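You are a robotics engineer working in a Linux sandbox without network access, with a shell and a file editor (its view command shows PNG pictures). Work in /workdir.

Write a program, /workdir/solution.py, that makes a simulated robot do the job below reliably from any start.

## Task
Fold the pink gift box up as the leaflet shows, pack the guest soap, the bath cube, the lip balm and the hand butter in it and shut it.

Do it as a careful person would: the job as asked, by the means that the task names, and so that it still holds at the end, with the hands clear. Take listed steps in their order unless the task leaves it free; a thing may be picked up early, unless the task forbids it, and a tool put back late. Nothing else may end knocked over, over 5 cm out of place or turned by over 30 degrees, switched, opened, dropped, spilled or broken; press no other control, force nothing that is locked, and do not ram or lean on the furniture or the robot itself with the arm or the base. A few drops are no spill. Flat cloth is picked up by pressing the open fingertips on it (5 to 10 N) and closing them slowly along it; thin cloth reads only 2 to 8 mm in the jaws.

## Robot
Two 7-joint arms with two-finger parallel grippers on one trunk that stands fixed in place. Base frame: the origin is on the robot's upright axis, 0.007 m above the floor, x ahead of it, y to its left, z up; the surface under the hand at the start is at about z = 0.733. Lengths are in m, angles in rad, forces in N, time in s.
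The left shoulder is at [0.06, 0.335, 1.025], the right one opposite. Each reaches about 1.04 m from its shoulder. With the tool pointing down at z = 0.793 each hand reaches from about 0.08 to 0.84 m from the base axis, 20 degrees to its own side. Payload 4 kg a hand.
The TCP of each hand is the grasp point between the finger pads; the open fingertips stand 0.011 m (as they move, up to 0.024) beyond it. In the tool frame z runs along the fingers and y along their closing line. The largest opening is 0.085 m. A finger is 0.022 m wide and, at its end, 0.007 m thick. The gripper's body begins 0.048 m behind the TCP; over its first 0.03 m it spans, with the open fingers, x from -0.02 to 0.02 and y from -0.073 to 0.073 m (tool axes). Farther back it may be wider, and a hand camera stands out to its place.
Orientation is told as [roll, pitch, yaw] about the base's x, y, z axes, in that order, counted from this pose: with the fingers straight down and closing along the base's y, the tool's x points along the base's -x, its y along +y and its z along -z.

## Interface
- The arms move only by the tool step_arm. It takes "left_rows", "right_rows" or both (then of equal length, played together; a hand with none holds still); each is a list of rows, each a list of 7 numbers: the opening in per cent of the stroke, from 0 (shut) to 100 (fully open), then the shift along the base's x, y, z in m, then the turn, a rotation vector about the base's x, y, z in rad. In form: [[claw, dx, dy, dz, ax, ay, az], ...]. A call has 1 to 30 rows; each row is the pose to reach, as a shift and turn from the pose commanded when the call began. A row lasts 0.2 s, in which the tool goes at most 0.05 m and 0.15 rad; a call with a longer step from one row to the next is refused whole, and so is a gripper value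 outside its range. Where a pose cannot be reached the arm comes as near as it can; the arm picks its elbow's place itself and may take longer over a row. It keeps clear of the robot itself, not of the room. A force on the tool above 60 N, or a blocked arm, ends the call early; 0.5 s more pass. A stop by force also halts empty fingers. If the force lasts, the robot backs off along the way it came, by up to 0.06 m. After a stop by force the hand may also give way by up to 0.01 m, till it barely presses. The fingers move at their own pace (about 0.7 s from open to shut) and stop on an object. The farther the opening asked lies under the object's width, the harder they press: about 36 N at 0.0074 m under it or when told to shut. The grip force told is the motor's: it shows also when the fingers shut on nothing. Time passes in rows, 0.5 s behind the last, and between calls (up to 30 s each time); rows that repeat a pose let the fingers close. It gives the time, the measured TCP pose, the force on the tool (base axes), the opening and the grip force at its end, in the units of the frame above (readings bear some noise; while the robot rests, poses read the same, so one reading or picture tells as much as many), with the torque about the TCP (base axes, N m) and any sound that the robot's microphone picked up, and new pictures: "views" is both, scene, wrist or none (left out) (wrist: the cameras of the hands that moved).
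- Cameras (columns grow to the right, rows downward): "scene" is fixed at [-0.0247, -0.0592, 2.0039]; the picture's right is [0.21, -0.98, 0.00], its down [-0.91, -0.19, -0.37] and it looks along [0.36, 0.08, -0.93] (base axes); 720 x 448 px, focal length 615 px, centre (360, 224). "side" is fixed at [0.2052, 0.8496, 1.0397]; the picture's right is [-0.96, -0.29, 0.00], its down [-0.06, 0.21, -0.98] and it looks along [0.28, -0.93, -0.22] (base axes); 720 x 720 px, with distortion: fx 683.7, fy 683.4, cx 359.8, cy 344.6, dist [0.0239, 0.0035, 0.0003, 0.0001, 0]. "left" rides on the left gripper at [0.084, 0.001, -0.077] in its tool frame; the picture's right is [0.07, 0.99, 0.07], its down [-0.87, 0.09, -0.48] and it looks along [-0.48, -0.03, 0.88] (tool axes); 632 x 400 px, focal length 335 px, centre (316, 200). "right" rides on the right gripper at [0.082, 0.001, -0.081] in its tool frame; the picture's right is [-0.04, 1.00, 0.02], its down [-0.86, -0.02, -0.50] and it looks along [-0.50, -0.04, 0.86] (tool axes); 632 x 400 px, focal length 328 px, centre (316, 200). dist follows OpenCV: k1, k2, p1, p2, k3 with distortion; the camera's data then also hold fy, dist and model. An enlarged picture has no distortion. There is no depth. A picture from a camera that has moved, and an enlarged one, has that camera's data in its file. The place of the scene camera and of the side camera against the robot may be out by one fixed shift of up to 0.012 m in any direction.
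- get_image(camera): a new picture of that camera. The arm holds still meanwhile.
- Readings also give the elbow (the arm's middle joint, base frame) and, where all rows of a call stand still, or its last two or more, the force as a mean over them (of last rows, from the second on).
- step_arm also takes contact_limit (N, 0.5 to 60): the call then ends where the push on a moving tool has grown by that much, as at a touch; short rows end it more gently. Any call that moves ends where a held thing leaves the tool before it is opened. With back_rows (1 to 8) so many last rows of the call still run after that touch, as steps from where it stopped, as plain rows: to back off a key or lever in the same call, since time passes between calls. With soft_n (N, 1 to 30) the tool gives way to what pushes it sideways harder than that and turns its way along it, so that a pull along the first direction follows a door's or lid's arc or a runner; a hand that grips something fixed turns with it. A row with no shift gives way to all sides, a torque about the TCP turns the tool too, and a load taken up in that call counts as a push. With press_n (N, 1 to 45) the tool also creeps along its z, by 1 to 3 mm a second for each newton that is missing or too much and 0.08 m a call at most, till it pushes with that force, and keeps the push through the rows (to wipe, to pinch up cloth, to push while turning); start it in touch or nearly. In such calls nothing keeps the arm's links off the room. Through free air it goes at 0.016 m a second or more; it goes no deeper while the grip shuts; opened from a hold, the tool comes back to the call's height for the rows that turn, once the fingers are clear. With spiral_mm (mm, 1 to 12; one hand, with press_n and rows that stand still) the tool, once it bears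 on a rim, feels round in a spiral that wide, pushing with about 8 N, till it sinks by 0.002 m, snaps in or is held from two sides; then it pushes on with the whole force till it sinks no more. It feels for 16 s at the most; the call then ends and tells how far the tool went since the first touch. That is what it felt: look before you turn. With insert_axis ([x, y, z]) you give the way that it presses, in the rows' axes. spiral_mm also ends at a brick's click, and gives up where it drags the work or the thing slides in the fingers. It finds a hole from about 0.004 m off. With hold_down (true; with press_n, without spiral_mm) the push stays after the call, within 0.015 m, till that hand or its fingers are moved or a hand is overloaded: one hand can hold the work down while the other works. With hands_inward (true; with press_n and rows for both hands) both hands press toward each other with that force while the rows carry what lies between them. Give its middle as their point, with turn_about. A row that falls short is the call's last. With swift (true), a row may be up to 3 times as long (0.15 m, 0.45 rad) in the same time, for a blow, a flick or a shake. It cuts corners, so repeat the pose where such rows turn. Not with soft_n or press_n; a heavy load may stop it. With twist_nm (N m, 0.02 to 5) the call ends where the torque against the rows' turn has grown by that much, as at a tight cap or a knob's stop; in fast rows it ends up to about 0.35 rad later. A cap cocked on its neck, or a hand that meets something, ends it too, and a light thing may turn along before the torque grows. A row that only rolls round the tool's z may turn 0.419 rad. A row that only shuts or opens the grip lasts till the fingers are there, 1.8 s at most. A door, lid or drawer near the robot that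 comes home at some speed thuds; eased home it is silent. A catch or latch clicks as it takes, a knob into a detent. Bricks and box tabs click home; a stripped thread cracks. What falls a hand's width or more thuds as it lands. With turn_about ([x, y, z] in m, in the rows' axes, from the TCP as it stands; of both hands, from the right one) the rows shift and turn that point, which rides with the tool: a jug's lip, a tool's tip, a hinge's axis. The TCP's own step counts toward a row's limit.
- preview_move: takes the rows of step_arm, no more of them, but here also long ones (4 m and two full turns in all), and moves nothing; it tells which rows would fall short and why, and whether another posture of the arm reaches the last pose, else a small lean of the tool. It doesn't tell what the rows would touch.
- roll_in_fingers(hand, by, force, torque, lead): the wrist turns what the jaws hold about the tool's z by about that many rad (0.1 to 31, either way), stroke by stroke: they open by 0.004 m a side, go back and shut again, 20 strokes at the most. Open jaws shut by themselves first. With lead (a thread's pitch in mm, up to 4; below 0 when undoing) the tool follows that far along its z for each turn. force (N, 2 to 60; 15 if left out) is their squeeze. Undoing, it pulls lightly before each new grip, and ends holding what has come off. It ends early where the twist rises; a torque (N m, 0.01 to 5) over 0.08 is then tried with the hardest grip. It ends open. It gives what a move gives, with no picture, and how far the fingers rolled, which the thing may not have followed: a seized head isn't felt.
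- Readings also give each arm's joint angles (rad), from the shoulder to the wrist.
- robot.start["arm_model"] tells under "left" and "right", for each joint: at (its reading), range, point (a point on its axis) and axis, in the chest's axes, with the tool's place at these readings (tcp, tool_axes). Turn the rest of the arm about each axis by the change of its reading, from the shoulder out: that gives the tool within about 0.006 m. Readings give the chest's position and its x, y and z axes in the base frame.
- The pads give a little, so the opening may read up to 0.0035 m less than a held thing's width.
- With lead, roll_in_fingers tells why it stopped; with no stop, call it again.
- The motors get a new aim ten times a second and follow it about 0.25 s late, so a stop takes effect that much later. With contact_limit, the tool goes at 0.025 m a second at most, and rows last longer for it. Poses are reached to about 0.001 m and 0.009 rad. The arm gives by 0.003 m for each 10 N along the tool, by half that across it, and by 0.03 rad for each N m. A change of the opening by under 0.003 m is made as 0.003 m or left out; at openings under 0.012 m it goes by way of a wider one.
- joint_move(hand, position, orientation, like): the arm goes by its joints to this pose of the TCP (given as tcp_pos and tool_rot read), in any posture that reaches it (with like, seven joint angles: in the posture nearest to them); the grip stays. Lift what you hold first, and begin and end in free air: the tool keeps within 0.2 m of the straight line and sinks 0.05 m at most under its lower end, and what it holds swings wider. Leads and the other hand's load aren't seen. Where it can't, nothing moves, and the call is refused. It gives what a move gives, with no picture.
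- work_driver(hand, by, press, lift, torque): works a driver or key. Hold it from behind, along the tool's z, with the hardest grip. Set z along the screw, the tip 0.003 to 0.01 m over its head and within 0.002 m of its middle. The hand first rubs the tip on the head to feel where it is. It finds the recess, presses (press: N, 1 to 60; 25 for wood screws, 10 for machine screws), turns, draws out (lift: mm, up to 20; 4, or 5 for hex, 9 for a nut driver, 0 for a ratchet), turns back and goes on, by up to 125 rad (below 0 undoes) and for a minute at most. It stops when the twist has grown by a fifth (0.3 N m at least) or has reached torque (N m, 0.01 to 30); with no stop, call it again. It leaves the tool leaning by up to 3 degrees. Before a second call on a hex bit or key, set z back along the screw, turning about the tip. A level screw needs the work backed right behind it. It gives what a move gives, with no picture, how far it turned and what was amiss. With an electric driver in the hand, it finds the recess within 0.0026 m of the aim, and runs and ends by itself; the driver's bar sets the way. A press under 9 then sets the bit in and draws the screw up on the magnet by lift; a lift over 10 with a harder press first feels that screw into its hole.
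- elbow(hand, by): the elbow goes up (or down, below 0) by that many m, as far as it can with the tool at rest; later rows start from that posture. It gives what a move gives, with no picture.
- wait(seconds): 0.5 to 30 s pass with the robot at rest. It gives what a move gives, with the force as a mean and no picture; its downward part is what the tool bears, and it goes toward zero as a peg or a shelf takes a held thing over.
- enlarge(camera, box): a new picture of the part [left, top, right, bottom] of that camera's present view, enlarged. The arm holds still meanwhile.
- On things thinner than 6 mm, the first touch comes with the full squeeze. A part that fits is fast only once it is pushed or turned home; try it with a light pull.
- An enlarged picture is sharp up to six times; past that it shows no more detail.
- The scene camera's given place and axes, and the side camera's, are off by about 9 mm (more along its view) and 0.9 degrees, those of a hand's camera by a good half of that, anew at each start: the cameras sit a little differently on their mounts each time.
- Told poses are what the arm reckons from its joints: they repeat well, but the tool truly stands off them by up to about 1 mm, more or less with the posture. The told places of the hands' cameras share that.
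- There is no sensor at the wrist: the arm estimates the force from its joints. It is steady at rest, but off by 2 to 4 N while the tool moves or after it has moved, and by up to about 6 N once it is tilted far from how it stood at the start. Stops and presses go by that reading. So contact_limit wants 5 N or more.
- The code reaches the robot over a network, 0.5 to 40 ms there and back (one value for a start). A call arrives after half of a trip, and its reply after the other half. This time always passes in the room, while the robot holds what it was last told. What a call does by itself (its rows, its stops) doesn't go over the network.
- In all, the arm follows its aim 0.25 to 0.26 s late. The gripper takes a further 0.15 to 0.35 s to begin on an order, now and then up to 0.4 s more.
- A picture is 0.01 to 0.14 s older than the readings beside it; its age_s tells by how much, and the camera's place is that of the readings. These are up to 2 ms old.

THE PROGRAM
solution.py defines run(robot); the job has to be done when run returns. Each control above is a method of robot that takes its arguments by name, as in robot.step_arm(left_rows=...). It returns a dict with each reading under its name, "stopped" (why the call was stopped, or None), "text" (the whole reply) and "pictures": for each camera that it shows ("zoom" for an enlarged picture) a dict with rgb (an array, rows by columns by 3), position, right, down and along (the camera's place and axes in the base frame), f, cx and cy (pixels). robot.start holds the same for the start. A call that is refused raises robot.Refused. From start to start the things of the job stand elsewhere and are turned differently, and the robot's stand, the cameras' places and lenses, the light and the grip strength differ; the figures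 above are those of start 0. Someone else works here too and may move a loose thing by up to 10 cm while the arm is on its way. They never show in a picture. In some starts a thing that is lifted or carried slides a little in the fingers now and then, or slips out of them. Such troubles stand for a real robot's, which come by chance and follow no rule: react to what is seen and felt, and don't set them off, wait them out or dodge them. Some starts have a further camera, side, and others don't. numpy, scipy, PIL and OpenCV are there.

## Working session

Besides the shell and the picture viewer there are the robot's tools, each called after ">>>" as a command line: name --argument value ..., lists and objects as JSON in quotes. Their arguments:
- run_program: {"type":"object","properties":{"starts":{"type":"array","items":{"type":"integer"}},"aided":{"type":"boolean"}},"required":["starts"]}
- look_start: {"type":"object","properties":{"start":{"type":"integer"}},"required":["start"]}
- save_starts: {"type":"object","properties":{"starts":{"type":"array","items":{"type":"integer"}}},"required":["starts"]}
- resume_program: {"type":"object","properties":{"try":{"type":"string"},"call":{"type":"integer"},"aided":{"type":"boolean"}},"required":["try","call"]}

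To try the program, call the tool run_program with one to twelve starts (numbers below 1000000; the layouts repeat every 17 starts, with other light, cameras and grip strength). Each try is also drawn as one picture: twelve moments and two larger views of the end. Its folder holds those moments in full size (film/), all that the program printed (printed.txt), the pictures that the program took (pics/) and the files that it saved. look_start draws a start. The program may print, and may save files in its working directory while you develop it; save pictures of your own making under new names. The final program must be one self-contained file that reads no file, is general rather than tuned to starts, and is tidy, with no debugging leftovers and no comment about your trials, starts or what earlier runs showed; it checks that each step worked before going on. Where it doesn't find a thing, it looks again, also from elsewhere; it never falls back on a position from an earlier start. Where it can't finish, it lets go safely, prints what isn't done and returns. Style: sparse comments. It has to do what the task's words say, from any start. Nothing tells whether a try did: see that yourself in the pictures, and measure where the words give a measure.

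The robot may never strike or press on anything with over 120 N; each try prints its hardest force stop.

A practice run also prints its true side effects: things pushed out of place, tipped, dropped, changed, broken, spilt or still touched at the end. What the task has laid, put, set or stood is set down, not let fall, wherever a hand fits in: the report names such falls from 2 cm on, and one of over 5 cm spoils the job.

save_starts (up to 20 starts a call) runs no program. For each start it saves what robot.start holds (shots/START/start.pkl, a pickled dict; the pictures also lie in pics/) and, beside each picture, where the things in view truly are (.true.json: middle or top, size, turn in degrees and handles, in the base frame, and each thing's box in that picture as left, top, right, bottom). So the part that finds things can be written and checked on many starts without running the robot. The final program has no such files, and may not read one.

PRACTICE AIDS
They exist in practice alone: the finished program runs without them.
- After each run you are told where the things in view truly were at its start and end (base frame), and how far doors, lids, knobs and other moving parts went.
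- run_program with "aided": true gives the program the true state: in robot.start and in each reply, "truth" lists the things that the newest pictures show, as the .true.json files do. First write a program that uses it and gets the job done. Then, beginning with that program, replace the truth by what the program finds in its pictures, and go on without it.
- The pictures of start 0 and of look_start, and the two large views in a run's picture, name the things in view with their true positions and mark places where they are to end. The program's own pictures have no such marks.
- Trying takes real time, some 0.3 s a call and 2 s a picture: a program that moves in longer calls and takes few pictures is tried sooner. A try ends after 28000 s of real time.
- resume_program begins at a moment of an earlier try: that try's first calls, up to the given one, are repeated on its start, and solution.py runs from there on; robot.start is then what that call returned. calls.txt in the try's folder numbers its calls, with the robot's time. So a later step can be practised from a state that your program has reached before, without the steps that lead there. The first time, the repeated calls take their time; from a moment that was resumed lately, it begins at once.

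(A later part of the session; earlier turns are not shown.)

>>> run_program --starts '[305,310,312,313,314,315]' --aided true

```text
start 305: the program ran to its end; ended at 942 s after 686 calls; force stops 0; side effects: none; picture: runs/052_start305/film.png
truly, at the start (base frame, m): pink gift box middle [0.409, 0.134, 0.74], turned -137.0 degrees; guest soap middle [0.45, -0.234, 0.752], turned -4.0 degrees; pink gift box inside top [0.411, 0.131, 0.741], turned -137.0 degrees; bath cube middle [0.337, -0.277, 0.754], turned -104.0 degrees; lip balm middle [0.351, -0.215, 0.752], turned -98.0 degrees; hand butter middle [0.437, -0.292, 0.754], turned -98.0 degrees; pink gift box back wall middle [0.465, 0.073, 0.74], turned to -0.0 degrees (shut 90.0, open 0.0); pink gift box lid middle [0.521, 0.014, 0.74], turned to -0.0 degrees (shut 90.0, open 0.0); pink gift box left back ear middle [0.546, 0.15, 0.74], turned to 0.0 degrees (shut 90.0, open 0.0); pink gift box right back ear middle [0.383, -0.001, 0.74], turned to 0.0 degrees (shut 90.0, open 0.0); pink gift box left outer wall middle [0.496, 0.216, 0.74], turned to -0.0 degrees (shut 90.0, open 0.0); pink gift box right outer wall middle [0.321, 0.052, 0.74], turned to -0.0 degrees (shut 90.0, open 0.0); pink gift box front wall middle [0.352, 0.195, 0.74], turned to 0.0 degrees (shut 90.0, open 0.0); pink gift box left lid wing middle [0.595, 0.082, 0.74], turned to 0.0 degrees (shut 90.0, open 0.0); pink gift box right lid wing middle [0.448, -0.055, 0.74], turned to 0.0 degrees (shut 90.0, open 0.0); gift tray middle [0.394, -0.253, 0.745], turned -98.0 degrees
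truly, at the end (base frame, m): pink gift box middle [0.451, 0.109, 0.74], turned -89.0 degrees; guest soap middle [0.474, 0.076, 0.751], turned 90.0 degrees; pink gift box inside top [0.455, 0.109, 0.741], turned -89.0 degrees; bath cube middle [0.429, 0.072, 0.753], turned 90.0 degrees; lip balm middle [0.43, 0.148, 0.751], turned 64.0 degrees; hand butter middle [0.473, 0.148, 0.752], turned 103.0 degrees; pink gift box left wall top middle [0.449, 0.197, 0.798], turned to 93.0 degrees (shut 90.0, open 0.0); pink gift box right wall top middle [0.452, 0.021, 0.798], turned to 92.9 degrees (shut 90.0, open 0.0); pink gift box right outer wall middle [0.452, 0.018, 0.769], turned to 89.5 degrees (shut 90.0, open 0.0); pink gift box left outer wall middle [0.449, 0.2, 0.769], turned to 89.5 degrees (shut 90.0, open 0.0); pink gift box right front ear middle [0.422, 0.021, 0.768], turned to 89.5 degrees (shut 90.0, open 0.0); pink gift box left front ear middle [0.419, 0.196, 0.768], turned to 89.5 degrees (shut 90.0, open 0.0); pink gift box right inner wall middle [0.452, 0.025, 0.769], turned to 86.4 degrees (shut 90.0, open 0.0); pink gift box left inner wall middle [0.45, 0.193, 0.769], turned to 86.3 degrees (shut 90.0, open 0.0); pink gift box right lid wing middle [0.453, 0.031, 0.775], turned to 95.5 degrees (shut 90.0, open 0.0); pink gift box left lid wing middle [0.45, 0.186, 0.775], turned to 96.1 degrees (shut 90.0, open 0.0)
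truly, parts that move: pink gift box back wall turns from 90 (shut) to 0 (open) degrees: -0 at the start, -0 to 149.6 on the way, 91.2 at the end; pink gift box lid turns from 90 (shut) to 0 (open) degrees: -0 at the start, -1.3 to 91.3 on the way, 91.3 at the end; pink gift box left back ear turns from 90 (shut) to 0 (open) degrees: 0 at the start, -29.6 to 153.9 on the way, 89.5 at the end; pink gift box right back ear turns from 90 (shut) to 0 (open) degrees: 0 at the start, -29.6 to 153 on the way, 89.5 at the end; pink gift box left outer wall turns from 90 (shut) to 0 (open) degrees: -0 at the start, -0.1 to 90.4 on the way, 89.5 at the end; pink gift box right outer wall turns from 90 (shut) to 0 (open) degrees: -0 at the start, -0 to 90.4 on the way, 89.5 at the end; pink gift box front wall turns from 90 (shut) to 0 (open) degrees: 0 at the start, 0 to 146.1 on the way, 89.3 at the end; pink gift box left lid wing turns from 90 (shut) to 0 (open) degrees: 0 at the start, 0 to 163 on the way, 96.1 at the end
412.0 FAILED ['run', 'run', 'pack', 'put'] dropped
519.5 FAILED ['run', 'run', 'pack', 'put'] dropped
617.8 FAILED ['run', 'run', 'pack', 'put'] dropped
690.9 FAILED ['run', 'run', 'pack', 'put'] dropped
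The box is folded, packed and shut.

start 310: the program ran to its end; ended at 998 s after 725 calls; force stops 0; side effects: none; picture: runs/052_start310/film.png
truly, at the start (base frame, m): pink gift box middle [0.412, 0.23, 0.741], turned -106.0 degrees; guest soap middle [0.471, -0.077, 0.753], turned 24.0 degrees; pink gift box inside top [0.415, 0.229, 0.742], turned -106.0 degrees; bath cube middle [0.381, -0.171, 0.753], turned -55.0 degrees; lip balm middle [0.384, -0.102, 0.752], turned -70.0 degrees; hand butter middle [0.49, -0.141, 0.754], turned -70.0 degrees; pink gift box left back ear middle [0.52, 0.315, 0.741], turned to 0.0 degrees (shut 90.0, open 0.0); pink gift box back wall middle [0.492, 0.208, 0.741], turned to -0.0 degrees (shut 90.0, open 0.0); pink gift box left outer wall middle [0.444, 0.346, 0.741], turned to -0.0 degrees (shut 90.0, open 0.0); pink gift box left lid wing middle [0.598, 0.283, 0.741], turned to 0.0 degrees (shut 90.0, open 0.0); pink gift box left wall top middle [0.453, 0.377, 0.741], turned to 0.0 degrees (shut 90.0, open 0.0); pink gift box lid middle [0.57, 0.186, 0.741], turned to -0.0 degrees (shut 90.0, open 0.0); pink gift box left inner wall middle [0.461, 0.408, 0.741], turned to 0.0 degrees (shut 90.0, open 0.0); gift tray middle [0.436, -0.121, 0.745], turned -70.0 degrees; pink gift box left front ear middle [0.363, 0.359, 0.741], turned to -0.0 degrees (shut 90.0, open 0.0); pink gift box front wall middle [0.332, 0.253, 0.741], turned to 0.0 degrees (shut 90.0, open 0.0)
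truly, at the end (base frame, m): pink gift box middle [0.431, 0.108, 0.741], turned -89.0 degrees; guest soap middle [0.457, 0.073, 0.752], turned 90.0 degrees; pink gift box inside top [0.435, 0.108, 0.742], turned -89.0 degrees; bath cube middle [0.411, 0.07, 0.753], turned 89.0 degrees; lip balm middle [0.414, 0.147, 0.752], turned 46.0 degrees; hand butter middle [0.457, 0.146, 0.753], turned 143.0 degrees; pink gift box right wall top middle [0.432, 0.02, 0.799], turned to 87.0 degrees (shut 90.0, open 0.0); pink gift box left wall top middle [0.43, 0.195, 0.798], turned to 92.4 degrees (shut 90.0, open 0.0); gift tray middle [0.436, -0.121, 0.745], turned -70.0 degrees; pink gift box right outer wall middle [0.432, 0.017, 0.77], turned to 89.5 degrees (shut 90.0, open 0.0); pink gift box left outer wall middle [0.43, 0.199, 0.77], turned to 89.5 degrees (shut 90.0, open 0.0); pink gift box right inner wall middle [0.432, 0.024, 0.77], turned to 92.3 degrees (shut 90.0, open 0.0); pink gift box left inner wall middle [0.43, 0.192, 0.77], turned to 86.9 degrees (shut 90.0, open 0.0); pink gift box right back ear middle [0.462, 0.02, 0.768], turned to 89.5 degrees (shut 90.0, open 0.0); pink gift box right lid wing middle [0.433, 0.03, 0.775], turned to 94.5 degrees (shut 90.0, open 0.0); pink gift box left lid wing middle [0.431, 0.185, 0.775], turned to 95.3 degrees (shut 90.0, open 0.0)
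truly, parts that move: pink gift box left back ear turns from 90 (shut) to 0 (open) degrees: 0 at the start, -51.1 to 156.7 on the way, 89.5 at the end; pink gift box back wall turns from 90 (shut) to 0 (open) degrees: -0 at the start, -0 to 154.5 on the way, 91.1 at the end; pink gift box left outer wall turns from 90 (shut) to 0 (open) degrees: -0 at the start, -0.1 to 90.4 on the way, 89.5 at the end; pink gift box left lid wing turns from 90 (shut) to 0 (open) degrees: 0 at the start, 0 to 161.6 on the way, 95.3 at the end; pink gift box left wall top turns from 90 (shut) to 0 (open) degrees: 0 at the start, 0 to 96.5 on the way, 92.4 at the end; pink gift box lid turns from 90 (shut) to 0 (open) degrees: -0 at the start, -5.4 to 91.3 on the way, 91.3 at the end; pink gift box left inner wall turns from 90 (shut) to 0 (open) degrees: 0 at the start, 0 to 106.6 on the way, 86.9 at the end; pink gift box left front ear turns from 90 (shut) to 0 (open) degrees: -0 at the start, -27.9 to 160.1 on the way, 89.5 at the end
421.3 FAILED ['run', 'run', 'pack', 'put'] dropped
519.2 FAILED ['run', 'run', 'pack', 'put'] dropped
630.0 FAILED ['run', 'run', 'pack', 'put'] dropped
773.6 FAILED ['run', 'run', 'pack', 'put'] dropped
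The box is folded, packed and shut.

start 312: the program ran to its end; ended at 1357 s after 984 calls; force stops 0; side effects: none; picture: runs/052_start312/film.png
truly, at the start (base frame, m): pink gift box middle [0.412, 0.363, 0.749], turned -58.0 degrees; guest soap middle [0.44, -0.006, 0.762], turned 6.0 degrees; pink gift box inside top [0.415, 0.365, 0.751], turned -58.0 degrees; bath cube middle [0.345, -0.067, 0.764], turned -94.0 degrees; lip balm middle [0.347, -0.004, 0.761], turned -88.0 degrees; hand butter middle [0.437, -0.066, 0.763], turned -88.0 degrees; pink gift box back wall middle [0.482, 0.407, 0.749], turned to -0.0 degrees (shut 90.0, open 0.0); pink gift box lid middle [0.551, 0.45, 0.749], turned to -0.0 degrees (shut 90.0, open 0.0); pink gift box left back ear middle [0.422, 0.5, 0.749], turned to 0.0 degrees (shut 90.0, open 0.0); pink gift box right back ear middle [0.54, 0.312, 0.749], turned to 0.0 degrees (shut 90.0, open 0.0); pink gift box left lid wing middle [0.498, 0.536, 0.749], turned to 0.0 degrees (shut 90.0, open 0.0); pink gift box right lid wing middle [0.605, 0.365, 0.749], turned to 0.0 degrees (shut 90.0, open 0.0); pink gift box left outer wall middle [0.348, 0.465, 0.749], turned to -0.0 degrees (shut 90.0, open 0.0); pink gift box right outer wall middle [0.476, 0.261, 0.749], turned to -0.0 degrees (shut 90.0, open 0.0); pink gift box front wall middle [0.342, 0.319, 0.749], turned to 0.0 degrees (shut 90.0, open 0.0); pink gift box tuck flap middle [0.617, 0.492, 0.749], turned to -0.0 degrees (shut 90.0, open 0.0)
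truly, at the end (base frame, m): pink gift box middle [0.483, 0.176, 0.749], turned -84.0 degrees; guest soap middle [0.506, 0.144, 0.76], turned 95.0 degrees; pink gift box inside top [0.487, 0.176, 0.751], turned -84.0 degrees; bath cube middle [0.46, 0.139, 0.762], turned 94.0 degrees; lip balm middle [0.455, 0.218, 0.76], turned 153.0 degrees; hand butter middle [0.499, 0.224, 0.762], turned -148.0 degrees; pink gift box left lid wing middle [0.473, 0.253, 0.821], turned to 96.1 degrees (shut 90.0, open 0.0); pink gift box right lid wing middle [0.488, 0.099, 0.821], turned to 96.0 degrees (shut 90.0, open 0.0); pink gift box left wall top middle [0.474, 0.263, 0.807], turned to 92.5 degrees (shut 90.0, open 0.0); pink gift box right wall top middle [0.492, 0.089, 0.807], turned to 92.4 degrees (shut 90.0, open 0.0); pink gift box left outer wall middle [0.474, 0.267, 0.778], turned to 89.5 degrees (shut 90.0, open 0.0); pink gift box right outer wall middle [0.492, 0.085, 0.778], turned to 89.5 degrees (shut 90.0, open 0.0); pink gift box left inner wall middle [0.475, 0.259, 0.778], turned to 86.8 degrees (shut 90.0, open 0.0); pink gift box left front ear middle [0.445, 0.26, 0.777], turned to 89.5 degrees (shut 90.0, open 0.0); pink gift box right inner wall middle [0.491, 0.092, 0.778], turned to 86.9 degrees (shut 90.0, open 0.0); pink gift box right front ear middle [0.462, 0.086, 0.777], turned to 89.5 degrees (shut 90.0, open 0.0)
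truly, parts that move: pink gift box back wall turns from 90 (shut) to 0 (open) degrees: -0 at the start, -0 to 152.3 on the way, 90.9 at the end; pink gift box lid turns from 90 (shut) to 0 (open) degrees: -0 at the start, -1.5 to 86.8 on the way, 53.6 at the end; pink gift box left back ear turns from 90 (shut) to 0 (open) degrees: 0 at the start, -42.5 to 157.3 on the way, 89.5 at the end; pink gift box right back ear turns from 90 (shut) to 0 (open) degrees: 0 at the start, -42.5 to 157.7 on the way, 89.5 at the end; pink gift box left lid wing turns from 90 (shut) to 0 (open) degrees: 0 at the start, 0 to 165.6 on the way, 96.1 at the end; pink gift box right lid wing turns from 90 (shut) to 0 (open) degrees: 0 at the start, -19.9 to 164.5 on the way, 96 at the end; pink gift box left outer wall turns from 90 (shut) to 0 (open) degrees: -0 at the start, -0.1 to 90.4 on the way, 89.5 at the end; pink gift box right outer wall turns from 90 (shut) to 0 (open) degrees: -0 at the start, -0 to 90.4 on the way, 89.5 at the end
433.6 FAILED ['run', 'run', 'pack', 'put'] dropped
613.1 FAILED ['run', 'run', 'pack', 'put'] dropped
712.9 FAILED ['run', 'run', 'pack', 'put'] dropped
870.1 FAILED ['run', 'run', 'pack', 'put'] dropped
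1044.4 FAILED ['hover'] an arm was stopped: out of reach
1227.2 FAILED ['shut', 'attempt', 'close_lid'] the lid does not stay shut
1286.9 FAILED ['shut', 'attempt', 'close_lid'] the lid does not stay shut
1345.8 FAILED ['shut', 'attempt', 'close_lid'] the lid does not stay shut
Not done: shutting the box (the lid does not stay shut).

start 313: the program ran to its end; ended at 1129 s after 915 calls; force stops 0; side effects: none; picture: runs/052_start313/film.png
truly, at the start (base frame, m): pink gift box middle [0.441, 0.19, 0.735], turned -94.0 degrees; guest soap middle [0.48, -0.123, 0.747], turned 8.0 degrees; pink gift box inside top [0.445, 0.189, 0.736], turned -94.0 degrees; bath cube middle [0.388, -0.188, 0.748], turned -92.0 degrees; lip balm middle [0.388, -0.123, 0.747], turned -86.0 degrees; hand butter middle [0.479, -0.184, 0.749], turned -86.0 degrees; pink gift box back wall middle [0.524, 0.184, 0.735], turned to -0.0 degrees (shut 90.0, open 0.0); pink gift box lid middle [0.605, 0.179, 0.735], turned to -0.0 degrees (shut 90.0, open 0.0); pink gift box right back ear middle [0.515, 0.074, 0.735], turned to 0.0 degrees (shut 90.0, open 0.0); pink gift box left back ear middle [0.529, 0.295, 0.735], turned to 0.0 degrees (shut 90.0, open 0.0); pink gift box right lid wing middle [0.599, 0.079, 0.735], turned to 0.0 degrees (shut 90.0, open 0.0); pink gift box right outer wall middle [0.433, 0.07, 0.735], turned to -0.0 degrees (shut 90.0, open 0.0); pink gift box left lid wing middle [0.612, 0.28, 0.735], turned to 0.0 degrees (shut 90.0, open 0.0); pink gift box left outer wall middle [0.448, 0.309, 0.735], turned to -0.0 degrees (shut 90.0, open 0.0); pink gift box front wall middle [0.358, 0.195, 0.735], turned to 0.0 degrees (shut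 90.0, open 0.0); pink gift box right wall top middle [0.431, 0.037, 0.735], turned to 0.0 degrees (shut 90.0, open 0.0)
truly, at the end (base frame, m): pink gift box middle [0.435, 0.197, 0.735], turned -90.0 degrees; guest soap middle [0.457, 0.164, 0.746], turned 89.0 degrees; pink gift box inside top [0.439, 0.197, 0.736], turned -90.0 degrees; bath cube middle [0.413, 0.16, 0.747], turned 179.0 degrees; lip balm middle [0.414, 0.234, 0.745], turned -156.0 degrees; hand butter middle [0.427, -0.02, 0.744], turned 109.0 degrees; pink gift box left lid wing middle [0.489, 0.298, 0.846], turned to 0.1 degrees (shut 90.0, open 0.0); pink gift box right lid wing middle [0.49, 0.096, 0.846], turned to 0.1 degrees (shut 90.0, open 0.0); pink gift box left wall top middle [0.435, 0.285, 0.793], turned to 92.9 degrees (shut 90.0, open 0.0); pink gift box right wall top middle [0.435, 0.109, 0.793], turned to 89.4 degrees (shut 90.0, open 0.0); pink gift box left outer wall middle [0.435, 0.288, 0.764], turned to 89.5 degrees (shut 90.0, open 0.0); pink gift box right outer wall middle [0.435, 0.106, 0.764], turned to 89.5 degrees (shut 90.0, open 0.0); pink gift box left inner wall middle [0.435, 0.281, 0.764], turned to 86.3 degrees (shut 90.0, open 0.0); pink gift box right inner wall middle [0.435, 0.113, 0.764], turned to 89.9 degrees (shut 90.0, open 0.0); pink gift box left front ear middle [0.404, 0.284, 0.763], turned to 89.5 degrees (shut 90.0, open 0.0); pink gift box right front ear middle [0.404, 0.109, 0.763], turned to 89.5 degrees (shut 90.0, open 0.0)
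truly, parts that move: pink gift box back wall turns from 90 (shut) to 0 (open) degrees: -0 at the start, -0 to 155.5 on the way, 89.3 at the end; pink gift box lid turns from 90 (shut) to 0 (open) degrees: -0 at the start, -7.6 to 7.9 on the way, 0.5 at the end; pink gift box right back ear turns from 90 (shut) to 0 (open) degrees: 0 at the start, -53.4 to 156.3 on the way, 89.5 at the end; pink gift box left back ear turns from 90 (shut) to 0 (open) degrees: 0 at the start, -53.4 to 155.1 on the way, 89.5 at the end; pink gift box right lid wing turns from 90 (shut) to 0 (open) degrees: 0 at the start, 0 to 0.1 on the way, 0.1 at the end; pink gift box right outer wall turns from 90 (shut) to 0 (open) degrees: -0 at the start, -0 to 90.4 on the way, 89.5 at the end; pink gift box left lid wing turns from 90 (shut) to 0 (open) degrees: 0 at the start, 0 to 0.1 on the way, 0.1 at the end; pink gift box left outer wall turns from 90 (shut) to 0 (open) degrees: -0 at the start, -0.1 to 90.4 on the way, 89.5 at the end
417.0 FAILED ['run', 'run', 'pack', 'put'] dropped
512.2 FAILED ['run', 'run', 'pack', 'put'] dropped
552.3 FAILED ['hover'] an arm was stopped: stopped in row 2 (right hand): the held thing left the tool; the commanded pose is now the
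697.1 FAILED ['run', 'run', 'pack', 'put'] dropped
857.0 FAILED ['run', 'run', 'pack', 'put'] dropped
987.9 FAILED ['pack', 'pick', 'find_gift', 'find_gift'] the hand butter was not found
1046.8 FAILED ['pack', 'pick', 'find_gift', 'find_gift'] the hand butter was not found
1106.3 FAILED ['pack', 'pick', 'find_gift', 'find_gift'] the hand butter was not found
1128.5 FAILED ['<module>', 'run', 'run', 'pack'] the hand butter did not get into the box
Not done: packing the hand butter, shutting the box (the hand butter did not get into the box).

start 314: the program ran to its end; ended at 1126 s after 857 calls; force stops 0; side effects: none; picture: runs/052_start314/film.png
truly, at the start (base frame, m): pink gift box middle [0.416, 0.238, 0.751], turned -68.0 degrees; guest soap middle [0.511, -0.062, 0.763], turned 7.0 degrees; pink gift box inside top [0.42, 0.24, 0.752], turned -68.0 degrees; bath cube middle [0.419, -0.13, 0.765], turned -93.0 degrees; lip balm middle [0.42, -0.061, 0.762], turned -87.0 degrees; hand butter middle [0.51, -0.127, 0.764], turned -87.0 degrees; gift tray middle [0.465, -0.093, 0.755], turned -87.0 degrees; pink gift box back wall middle [0.493, 0.27, 0.751], turned to -0.0 degrees (shut 90.0, open 0.0); pink gift box right back ear middle [0.534, 0.166, 0.751], turned to 0.0 degrees (shut 90.0, open 0.0); pink gift box right outer wall middle [0.462, 0.127, 0.751], turned to -0.0 degrees (shut 90.0, open 0.0); pink gift box lid middle [0.568, 0.3, 0.751], turned to -0.0 degrees (shut 90.0, open 0.0); pink gift box right lid wing middle [0.607, 0.207, 0.751], turned to 0.0 degrees (shut 90.0, open 0.0); pink gift box right wall top middle [0.474, 0.097, 0.751], turned to 0.0 degrees (shut 90.0, open 0.0); pink gift box left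 back ear middle [0.45, 0.372, 0.751], turned to 0.0 degrees (shut 90.0, open 0.0); pink gift box front wall middle [0.34, 0.207, 0.751], turned to 0.0 degrees (shut 90.0, open 0.0); pink gift box right inner wall middle [0.486, 0.068, 0.751], turned to 0.0 degrees (shut 90.0, open 0.0)
truly, at the end (base frame, m): pink gift box middle [0.447, 0.125, 0.751], turned -89.0 degrees; guest soap middle [0.469, 0.09, 0.762], turned 89.0 degrees; pink gift box inside top [0.451, 0.125, 0.752], turned -89.0 degrees; bath cube middle [0.425, 0.088, 0.764], turned 89.0 degrees; lip balm middle [0.427, 0.161, 0.761], turned 98.0 degrees; hand butter middle [0.469, 0.162, 0.763], turned -178.0 degrees; pink gift box right wall top middle [0.448, 0.037, 0.809], turned to 88.9 degrees (shut 90.0, open 0.0); pink gift box left wall top middle [0.446, 0.213, 0.809], turned to 81.7 degrees (shut 90.0, open 0.0); gift tray middle [0.457, -0.093, 0.755], turned -92.0 degrees; pink gift box right outer wall middle [0.448, 0.034, 0.78], turned to 89.5 degrees (shut 90.0, open 0.0); pink gift box left outer wall middle [0.446, 0.216, 0.78], turned to 89.6 degrees (shut 90.0, open 0.0); pink gift box left inner wall middle [0.446, 0.209, 0.781], turned to 97.5 degrees (shut 90.0, open 0.0); pink gift box right front ear middle [0.418, 0.037, 0.779], turned to 89.5 degrees (shut 90.0, open 0.0); pink gift box right inner wall middle [0.448, 0.041, 0.78], turned to 90.4 degrees (shut 90.0, open 0.0); pink gift box left front ear middle [0.416, 0.212, 0.779], turned to 89.7 degrees (shut 90.0, open 0.0); pink gift box right lid wing middle [0.449, 0.047, 0.785], turned to 93.0 degrees (shut 90.0, open 0.0)
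truly, parts that move: pink gift box back wall turns from 90 (shut) to 0 (open) degrees: -0 at the start, -0 to 150.2 on the way, 91.1 at the end; pink gift box right back ear turns from 90 (shut) to 0 (open) degrees: 0 at the start, -32.8 to 156.4 on the way, 89.5 at the end; pink gift box right outer wall turns from 90 (shut) to 0 (open) degrees: -0 at the start, -0 to 90.4 on the way, 89.5 at the end; pink gift box lid turns from 90 (shut) to 0 (open) degrees: -0 at the start, -1.6 to 91.4 on the way, 91.3 at the end; pink gift box right lid wing turns from 90 (shut) to 0 (open) degrees: 0 at the start, -14 to 161.9 on the way, 93 at the end; pink gift box right wall top turns from 90 (shut) to 0 (open) degrees: 0 at the start, 0 to 97.9 on the way, 88.9 at the end; pink gift box left back ear turns from 90 (shut) to 0 (open) degrees: 0 at the start, -32.8 to 156.7 on the way, 90 at the end; pink gift box front wall turns from 90 (shut) to 0 (open) degrees: 0 at the start, 0 to 145.7 on the way, 89.3 at the end
422.8 FAILED ['pack', 'pick', 'set_aside', 'put'] dropped
565.6 FAILED ['run', 'run', 'pack', 'put'] dropped
663.6 FAILED ['run', 'run', 'pack', 'put'] dropped
795.8 FAILED ['run', 'run', 'pack', 'put'] dropped
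The box is folded, packed and shut.

start 315: the program ran to its end; ended at 1114 s after 927 calls; force stops 0; side effects: none; picture: runs/052_start315/film.png
truly, at the start (base frame, m): pink gift box middle [0.396, 0.293, 0.744], turned -102.0 degrees; guest soap middle [0.421, -0.048, 0.756], turned -2.0 degrees; pink gift box inside top [0.4, 0.292, 0.745], turned -102.0 degrees; bath cube middle [0.321, -0.1, 0.758], turned -102.0 degrees; lip balm middle [0.333, -0.033, 0.755], turned -96.0 degrees; hand butter middle [0.41, -0.111, 0.757], turned -96.0 degrees; pink gift box left back ear middle [0.499, 0.385, 0.744], turned to 0.0 degrees (shut 90.0, open 0.0); pink gift box left outer wall middle [0.421, 0.41, 0.744], turned to -0.0 degrees (shut 90.0, open 0.0); pink gift box left wall top middle [0.427, 0.442, 0.744], turned to 0.0 degrees (shut 90.0, open 0.0); pink gift box left inner wall middle [0.434, 0.473, 0.744], turned to 0.0 degrees (shut 90.0, open 0.0); pink gift box left lid wing middle [0.578, 0.358, 0.744], turned to 0.0 degrees (shut 90.0, open 0.0); gift tray middle [0.372, -0.071, 0.749], turned -96.0 degrees; pink gift box back wall middle [0.478, 0.276, 0.744], turned to -0.0 degrees (shut 90.0, open 0.0); pink gift box left front ear middle [0.339, 0.418, 0.744], turned to -0.0 degrees (shut 90.0, open 0.0); pink gift box lid middle [0.557, 0.259, 0.744], turned to -0.0 degrees (shut 90.0, open 0.0); pink gift box front wall middle [0.315, 0.31, 0.744], turned to 0.0 degrees (shut 90.0, open 0.0)
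truly, at the end (base frame, m): pink gift box middle [0.378, 0.27, 0.744], turned -91.0 degrees; guest soap middle [0.398, 0.236, 0.755], turned 87.0 degrees; pink gift box inside top [0.382, 0.27, 0.745], turned -91.0 degrees; bath cube middle [0.356, 0.234, 0.757], turned 88.0 degrees; lip balm middle [0.359, 0.308, 0.754], turned -131.0 degrees; hand butter middle [0.364, 0.054, 0.753], turned -98.0 degrees; pink gift box left lid wing middle [0.434, 0.369, 0.855], turned to 0.1 degrees (shut 90.0, open 0.0); pink gift box right lid wing middle [0.43, 0.168, 0.855], turned to 0.1 degrees (shut 90.0, open 0.0); pink gift box right wall top middle [0.376, 0.182, 0.802], turned to 90.7 degrees (shut 90.0, open 0.0); pink gift box left wall top middle [0.379, 0.357, 0.802], turned to 93.1 degrees (shut 90.0, open 0.0); pink gift box right outer wall middle [0.376, 0.179, 0.773], turned to 89.5 degrees (shut 90.0, open 0.0); pink gift box left outer wall middle [0.379, 0.361, 0.773], turned to 89.5 degrees (shut 90.0, open 0.0); pink gift box right inner wall middle [0.376, 0.186, 0.773], turned to 88.6 degrees (shut 90.0, open 0.0); pink gift box left inner wall middle [0.379, 0.354, 0.773], turned to 86.1 degrees (shut 90.0, open 0.0); pink gift box right front ear middle [0.346, 0.183, 0.772], turned to 89.5 degrees (shut 90.0, open 0.0); pink gift box left front ear middle [0.349, 0.358, 0.772], turned to 89.5 degrees (shut 90.0, open 0.0)
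truly, parts that move: pink gift box left back ear turns from 90 (shut) to 0 (open) degrees: 0 at the start, -47 to 154.7 on the way, 89.5 at the end; pink gift box left outer wall turns from 90 (shut) to 0 (open) degrees: -0 at the start, -0.1 to 90.1 on the way, 89.5 at the end; pink gift box left wall top turns from 90 (shut) to 0 (open) degrees: 0 at the start, 0 to 98.2 on the way, 93.1 at the end; pink gift box left inner wall turns from 90 (shut) to 0 (open) degrees: 0 at the start, 0 to 100.3 on the way, 86.1 at the end; pink gift box left lid wing turns from 90 (shut) to 0 (open) degrees: 0 at the start, 0 to 0.1 on the way, 0.1 at the end; pink gift box back wall turns from 90 (shut) to 0 (open) degrees: -0 at the start, -0 to 153 on the way, 89.5 at the end; pink gift box left front ear turns from 90 (shut) to 0 (open) degrees: -0 at the start, -27.9 to 161 on the way, 89.5 at the end; pink gift box lid turns from 90 (shut) to 0 (open) degrees: -0 at the start, -2.4 to 7.3 on the way, 0.7 at the end
425.9 FAILED ['run', 'run', 'pack', 'put'] dropped
577.9 FAILED ['run', 'run', 'pack', 'put'] dropped
710.4 FAILED ['run', 'run', 'pack', 'put'] dropped
897.1 FAILED ['run', 'run', 'pack', 'put'] dropped
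992.8 FAILED ['pack', 'pick', 'find_gift', 'find_gift'] the hand butter was not found
1043.8 FAILED ['pack', 'pick', 'find_gift', 'find_gift'] the hand butter was not found
1094.8 FAILED ['pack', 'pick', 'find_gift', 'find_gift'] the hand butter was not found
1114.4 FAILED ['<module>', 'run', 'run', 'pack'] the hand butter did not get into the box
Not done: packing the hand butter, shutting the box (the hand butter did not get into the box).
```

```bash
cd /workdir/dev; sed -n '/PACKED hand butter True/,$p' ../runs/052_start312/log.txt | cut -c1-170 | head -150
```

```text
PACKED hand butter True [-38 22 15]
1029.9 LOOK d152 ront_wall moved 0 match 0.86
1035.1 LOOK d153 ront_wall moved 3 match 0.81
1038.4 slide_box Le[0 1 2]F[-5 -2 8] box[120 48 1 -0 0] bw=90
1039.5 LOOK d154 slide_box moved 2 match 0.77
1044.4 tuck_flap Re[16 -32 -1]F[2 -2 -0] Rrot[0 35 40] right hand out of reach, approached as far as the arm can: row 2 (row 2: joint 7 at its end (1 is at the shoulder);
1044.4 FAILED ['hover'] an arm was stopped: out of reach
1067.9 LOOK d155 attempt moved 2 match 0.94 l~0 tf~3
1071.9 LOOK d156 ront_wall moved 1 match 0.85
1076.2 ront_wall Le[1 1 2]F[-3 1 7]
1077.2 LOOK d157 ront_wall moved 1 match 0.83
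1091.6 tuck_flap Re[-1 -1 9]F[5 -5 16] l=9 rlG=-20 tf=118
1100.4 tuck_flap box[-0 1 3 0 2] l=4 rlG=-8 fw=91 tf=62
1101.7 tuck_flap l=1
1108.3 LOOK d158 tuck_flap moved 3 match 0.77 tf~62 rlG~-1 err [1.8, 0.2, 0.8, -0.3, 0.0]
1116.2 fold_wing rlG=141
1118.0 fold_wing l=-0 rlG=164
1126.1 fold_wing rlG=136
1128.5 fold_wing rlG=97
1130.8 LOOK d159 fold_wing moved 2 match 0.84 rlG~98
1135.8 LOOK d160 t_wall_go moved 1 match 0.92
1138.6 LOOK d161 ront_wall moved 1 match 0.89
1139.9 ront_wall rlG=102
1142.0 ront_wall rlG=97
1142.9 ront_wall fw=90
1143.9 LOOK d162 ront_wall moved 1 match 0.89
1148.9 fold_wing llG=138
1150.7 fold_wing llG=161
1157.2 fold_wing llG=166
1158.9 fold_wing llG=136
1161.2 fold_wing llG=96
1163.5 LOOK d163 fold_wing moved 1 match 0.87 llG~96
1168.6 LOOK d164 t_wall_go moved 5 match 0.92
1178.5 hold_box Le[-0 1 13]F[-3 4 30]
1179.5 LOOK d165 hold_box moved 1 match 0.88
1186.0 lower_lid l=22
1189.0 LOOK d166 lower_lid moved 1 match 0.89 l~21
1192.1 ck_lid_in l=23
1197.4 ck_lid_in box[-0 9 1 1 0] l=60 tf=96 lwt=92
1200.0 ck_lid_in box[-1 12 1 1 0] l=74 tf=88
1202.0 ck_lid_in box[-0 10 1 1 0] l=80 tf=69
1204.3 ck_lid_in Re[-0 8 9]F[2 2 14] box[-0 10 1 1 0] l=86 fw=91 tf=48
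1212.8 ck_lid_in box[-0 10 1 1 0] tf=41
1215.4 ck_lid_in box[-0 10 1 1 0] tf=55
1217.7 ck_lid_in box[-0 9 1 1 0] l=53
1218.4 ck_lid_in box[-0 9 1 1 0]
1222.1 close_lid Le[0 1 12]F[-1 0 2] SYNC box[-0 10 1 1 0]
1222.8 close_lid box[-0 10 1 1 0]
1224.1 close_lid box[-0 10 1 1 0]
1225.1 close_lid box[-0 10 1 1 0]
1227.2 close_lid box[-0 10 1 1 0]
1227.2 LOOK d168 close_lid moved 11 match 0.91 l~52 tf~88 err [-2.2, 0.0, 0.8, 0.8, 0.0]
1227.2 FAILED ['shut', 'attempt', 'close_lid'] the lid does not stay shut
1238.8 LOOK d169 attempt moved 2 match 0.90 l~52 tf~56
1249.9 hold_box Le[0 0 13]F[-1 2 30]
1250.9 LOOK d170 hold_box moved 1 match 0.86
1257.3 ck_lid_in box[-2 10 1 1 0] l=63 tf=88
1259.9 ck_lid_in box[-2 13 1 2 0] l=76 tf=80
1262.7 ck_lid_in box[-2 11 1 2 0] l=82 tf=69
1265.0 ck_lid_in Re[-0 7 9]F[2 3 16] box[-2 11 1 1 0] l=86 tf=46
1273.5 ck_lid_in box[-2 11 1 1 0] tf=40
1276.0 ck_lid_in box[-2 11 1 1 0] tf=51
1278.1 ck_lid_in box[-2 11 1 1 0] bw=91 l=54 tf=55
1279.6 ck_lid_in box[-2 11 1 1 0]
1282.4 close_lid box[-2 11 1 1 0]
1283.9 close_lid box[-2 11 1 1 0]
1284.9 close_lid box[-2 11 1 1 0]
1286.9 close_lid box[-2 11 1 1 0]
1286.9 LOOK d172 close_lid moved 15 match 0.90 l~52 tf~88
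1286.9 FAILED ['shut', 'attempt', 'close_lid'] the lid does not stay shut
1298.6 LOOK d173 attempt moved 1 match 0.90 l~52 tf~56
1309.2 hold_box Le[1 0 13]F[-4 2 32]
1310.2 LOOK d174 hold_box moved 1 match 0.86
1316.5 ck_lid_in box[-1 10 1 1 0] l=63 tf=88
1319.1 ck_lid_in box[-2 14 1 2 0] l=76 tf=80
1321.8 ck_lid_in box[-2 12 1 2 0] l=83 tf=69
1324.2 ck_lid_in Re[-1 7 9]F[4 4 17] box[-2 12 1 2 0] l=86 tf=45
1332.7 ck_lid_in box[-2 12 1 2 0] tf=40
1335.2 ck_lid_in box[-2 12 1 2 0] tf=49
1338.1 ck_lid_in box[-2 12 1 2 0] l=54 tf=55
1338.8 ck_lid_in box[-2 12 1 2 0]
1341.4 close_lid box[-2 12 1 2 0]
1342.7 close_lid box[-2 12 1 2 0]
1343.7 close_lid box[-2 12 1 2 0]
1345.8 close_lid box[-2 12 1 2 0]
1345.8 LOOK d176 close_lid moved 17 match 0.91 l~52 tf~88
1345.8 FAILED ['shut', 'attempt', 'close_lid'] the lid does not stay shut
```

```bash
cd /workdir/runs; for r in 052_start305 052_start312 051_start305 049_start300; do echo $r; ls -lt --time-style=full-iso $r | awk 'NR==2{print $6,$7,$9} END{print $6,$7,$9}'; done; uptime; head -c 600 052_start312/printed.txt; tail -3 052_start312/calls.txt
```

```text
052_start305
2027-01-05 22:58:35.244228261 film
1970-01-01 00:00:00.000000000 film.png
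052_start312
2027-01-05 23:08:42.764250465 film
1970-01-01 00:00:00.000000000 film.png
051_start305
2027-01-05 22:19:36.064142765 film
1970-01-01 00:00:00.000000000 film.png
049_start300
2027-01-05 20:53:55.939954898 film
1970-01-01 00:00:00.000000000 film.png
 05:24:26 up 19:34,  0 users,  load average: 0.00, 0.00, 0.00
433.6 FAILED ['run', 'run', 'pack', 'put'] dropped
613.1 FAILED ['run', 'run', 'pack', 'put'] dropped
712.9 FAILED ['run', 'run', 'pack', 'put'] dropped
870.1 FAILED ['run', 'run', 'pack', 'put'] dropped
1044.4 FAILED ['hover'] an arm was stopped: out of reach
1227.2 FAILED ['shut', 'attempt', 'close_lid'] the lid does not stay shut
1286.9 FAILED ['shut', 'attempt', 'close_lid'] the lid does not stay shut
1345.8 FAILED ['shut', 'attempt', 'close_lid'] the lid does not stay shut
Not done: shutting the box (the lid does not stay shut).
982 1354.7 s step_arm
983 1355.4 s step_arm
984 1357.4 s step_arm
```

View /workdir/runs/052_start312/film.png

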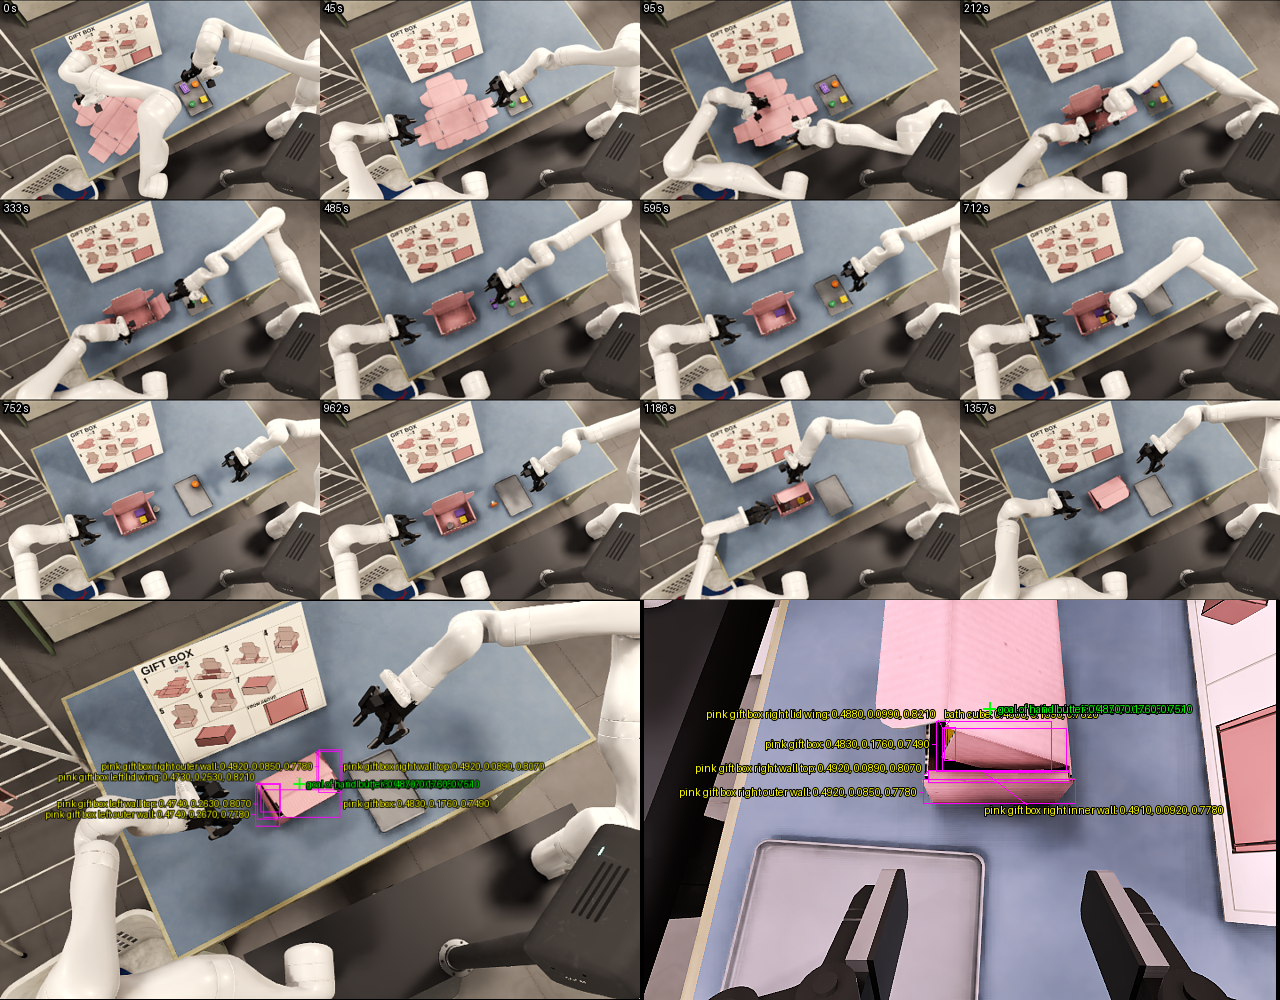

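```bash
cd /workdir/dev; for r in 052_start305 052_start310 052_start314; do echo == $r; sed -n '/PACKED hand butter True/,$p' ../runs/$r/log.txt | grep -E "tuck_flap|ck_lid_in|hold_box L|close_lid|lower_lid " | cut -c1-150; done; echo; for r in ../runs/04[5-8]*; do echo $r $(grep -E "ck_lid_in" $r/log.txt | grep -oE "box\[[^]]*\]" | head -2 | tr '\n' ' ') $(grep -E "ck_lid_in" $r/log.txt | grep -oE "tf=[0-9]+" | head -3| tr '\n' ' '); done
```

```text
== 052_start305
805.8 tuck_flap Re[-0 -0 2]F[-3 -6 8] l=5 rlG=-13 tf=122
815.0 tuck_flap l=1 rlG=-2 tf=70
823.0 LOOK d106 tuck_flap moved 2 match 0.86 tf~71 err [2.3, 1.2, 0.7, -0.6, 0.0]
892.3 hold_box Le[1 1 12]F[-2 2 25]
899.8 lower_lid l=22
903.3 LOOK d114 lower_lid moved 4 match 0.88 l~21
911.7 ck_lid_in box[-0 6 1 0 0] l=58 tf=101
915.1 ck_lid_in Re[-1 7 14]F[-0 0 24] Rgap41.6 box[-0 8 1 1 0] l=60 fw=91
918.3 ck_lid_in box[-0 7 1 0 0] l=80 fw=90 tf=98
920.7 ck_lid_in Re[-0 2 4]F[1 -1 7] box[1 6 1 0 0] l=91 tf=88
929.2 ck_lid_in box[1 6 1 0 0]
931.8 ck_lid_in box[-0 6 1 0 0]
934.1 ck_lid_in box[-0 6 1 0 0] bw=91
938.1 close_lid Le[1 1 12]F[2 -1 -1] SYNC box[-0 6 1 0 0]
938.8 close_lid box[-0 6 1 0 0]
940.9 close_lid box[-0 6 1 0 0]
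941.9 close_lid box[-0 6 1 0 0]
941.9 LOOK d115 close_lid moved 7 match 0.85 l~84 err [2.1, 0.4, 0.7, -0.2, 0.0]
== 052_start310
859.4 tuck_flap l=5 rlG=-13 tf=122
866.0 tuck_flap l=2 rlG=-9 tf=124
870.9 tuck_flap l=1 rlG=-1 tf=73
878.9 LOOK d116 tuck_flap moved 0 match 0.82 tf~75
948.6 hold_box Le[1 0 13]F[-1 -2 28]
956.2 lower_lid l=22
958.7 lower_lid bw=91
959.7 LOOK d124 lower_lid moved 1 match 0.86 l~21
962.9 ck_lid_in l=24
968.5 ck_lid_in l=57 tf=107
972.2 ck_lid_in l=72
974.4 ck_lid_in box[0 -14 1 -0 0] l=78 tf=99
976.8 ck_lid_in Re[-1 3 5]F[1 2 10] box[0 -14 1 -0 0] l=91 tf=88
985.3 ck_lid_in box[0 -14 1 -0 0]
987.9 ck_lid_in box[0 -14 1 -0 0]
990.1 ck_lid_in box[0 -14 1 -0 0]
994.2 close_lid Le[1 1 13]F[0 -2 1] SYNC box[0 -14 1 -0 0]
994.9 close_lid box[0 -14 1 -0 0]
997.0 close_lid box[0 -14 1 -0 0]
998.0 close_lid box[0 -14 1 -0 0]
998.0 LOOK d125 close_lid moved 15 match 0.80 l~96
== 052_start314
994.5 tuck_flap box[2 3 1 0 0] l=5 rlG=-14 tf=122
1001.1 tuck_flap box[2 3 1 0 0]
1003.9 tuck_flap l=2 rlG=-1 tf=71
1011.9 LOOK d151 tuck_flap moved 1 match 0.84 tf~73 lwt~90 liw~90 err [1.9, 1.3, 1.2, -0.1, 0.0]
1080.3 hold_box Le[0 0 13]F[-3 1 31]
1087.8 lower_lid l=23
1091.3 LOOK d159 lower_lid moved 1 match 0.90 l~22 lwt~90 liw~90
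1098.2 ck_lid_in l=57 tf=110
1101.3 ck_lid_in l=72
1103.4 ck_lid_in l=79 tf=98
1105.8 ck_lid_in Re[-1 2 5]F[3 -0 9] l=91 tf=88
1118.9 ck_lid_in bw=91
1125.9 LOOK d160 close_lid moved 2 match 0.81 l~83 lwt~90 liw~90 err [1.9, -0.2, 1.2, 0.1, 0.0]

../runs/045_start0
../runs/045_start107
../runs/045_start116
../runs/045_start3
../runs/045_start6
../runs/045_start8
../runs/046_start102 tf=108 tf=107 tf=99
../runs/046_start107 tf=110 tf=99 tf=88
../runs/046_start109 box[1 -6 1 -2 0] box[1 -6 1 -2 0] tf=110 tf=99 tf=88
../runs/046_start116 box[-0 5 1 -0 0] box[1 3 1 -0 0] tf=106 tf=104 tf=98
../runs/046_start200 tf=106 tf=99 tf=88
../runs/046_start201
../runs/046_start202 box[1 5 1 0 0] box[1 7 1 1 0] tf=102 tf=103 tf=98
../runs/046_start203 box[3 -4 2 -2 0] box[3 -4 2 -2 0] tf=110 tf=98 tf=88
../runs/047_start201 tf=106 tf=100 tf=88
../runs/047_start202 box[-0 5 1 0 0] box[0 8 1 1 0] tf=102 tf=98 tf=88
../runs/047_start204 tf=106 tf=99 tf=88
../runs/047_start205 tf=108 tf=109 tf=98
../runs/047_start206 box[-1 6 1 1 0] box[-1 8 2 1 0] tf=102 tf=101 tf=98
../runs/047_start207 tf=109 tf=110 tf=99
../runs/047_start208 tf=105 tf=107 tf=99
../runs/048_start209
../runs/048_start210
../runs/048_start211
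../runs/048_start212
../runs/048_start213 box[3 -22 1 -12 0] box[3 -22 1 -12 0] tf=107 tf=102 tf=108
```

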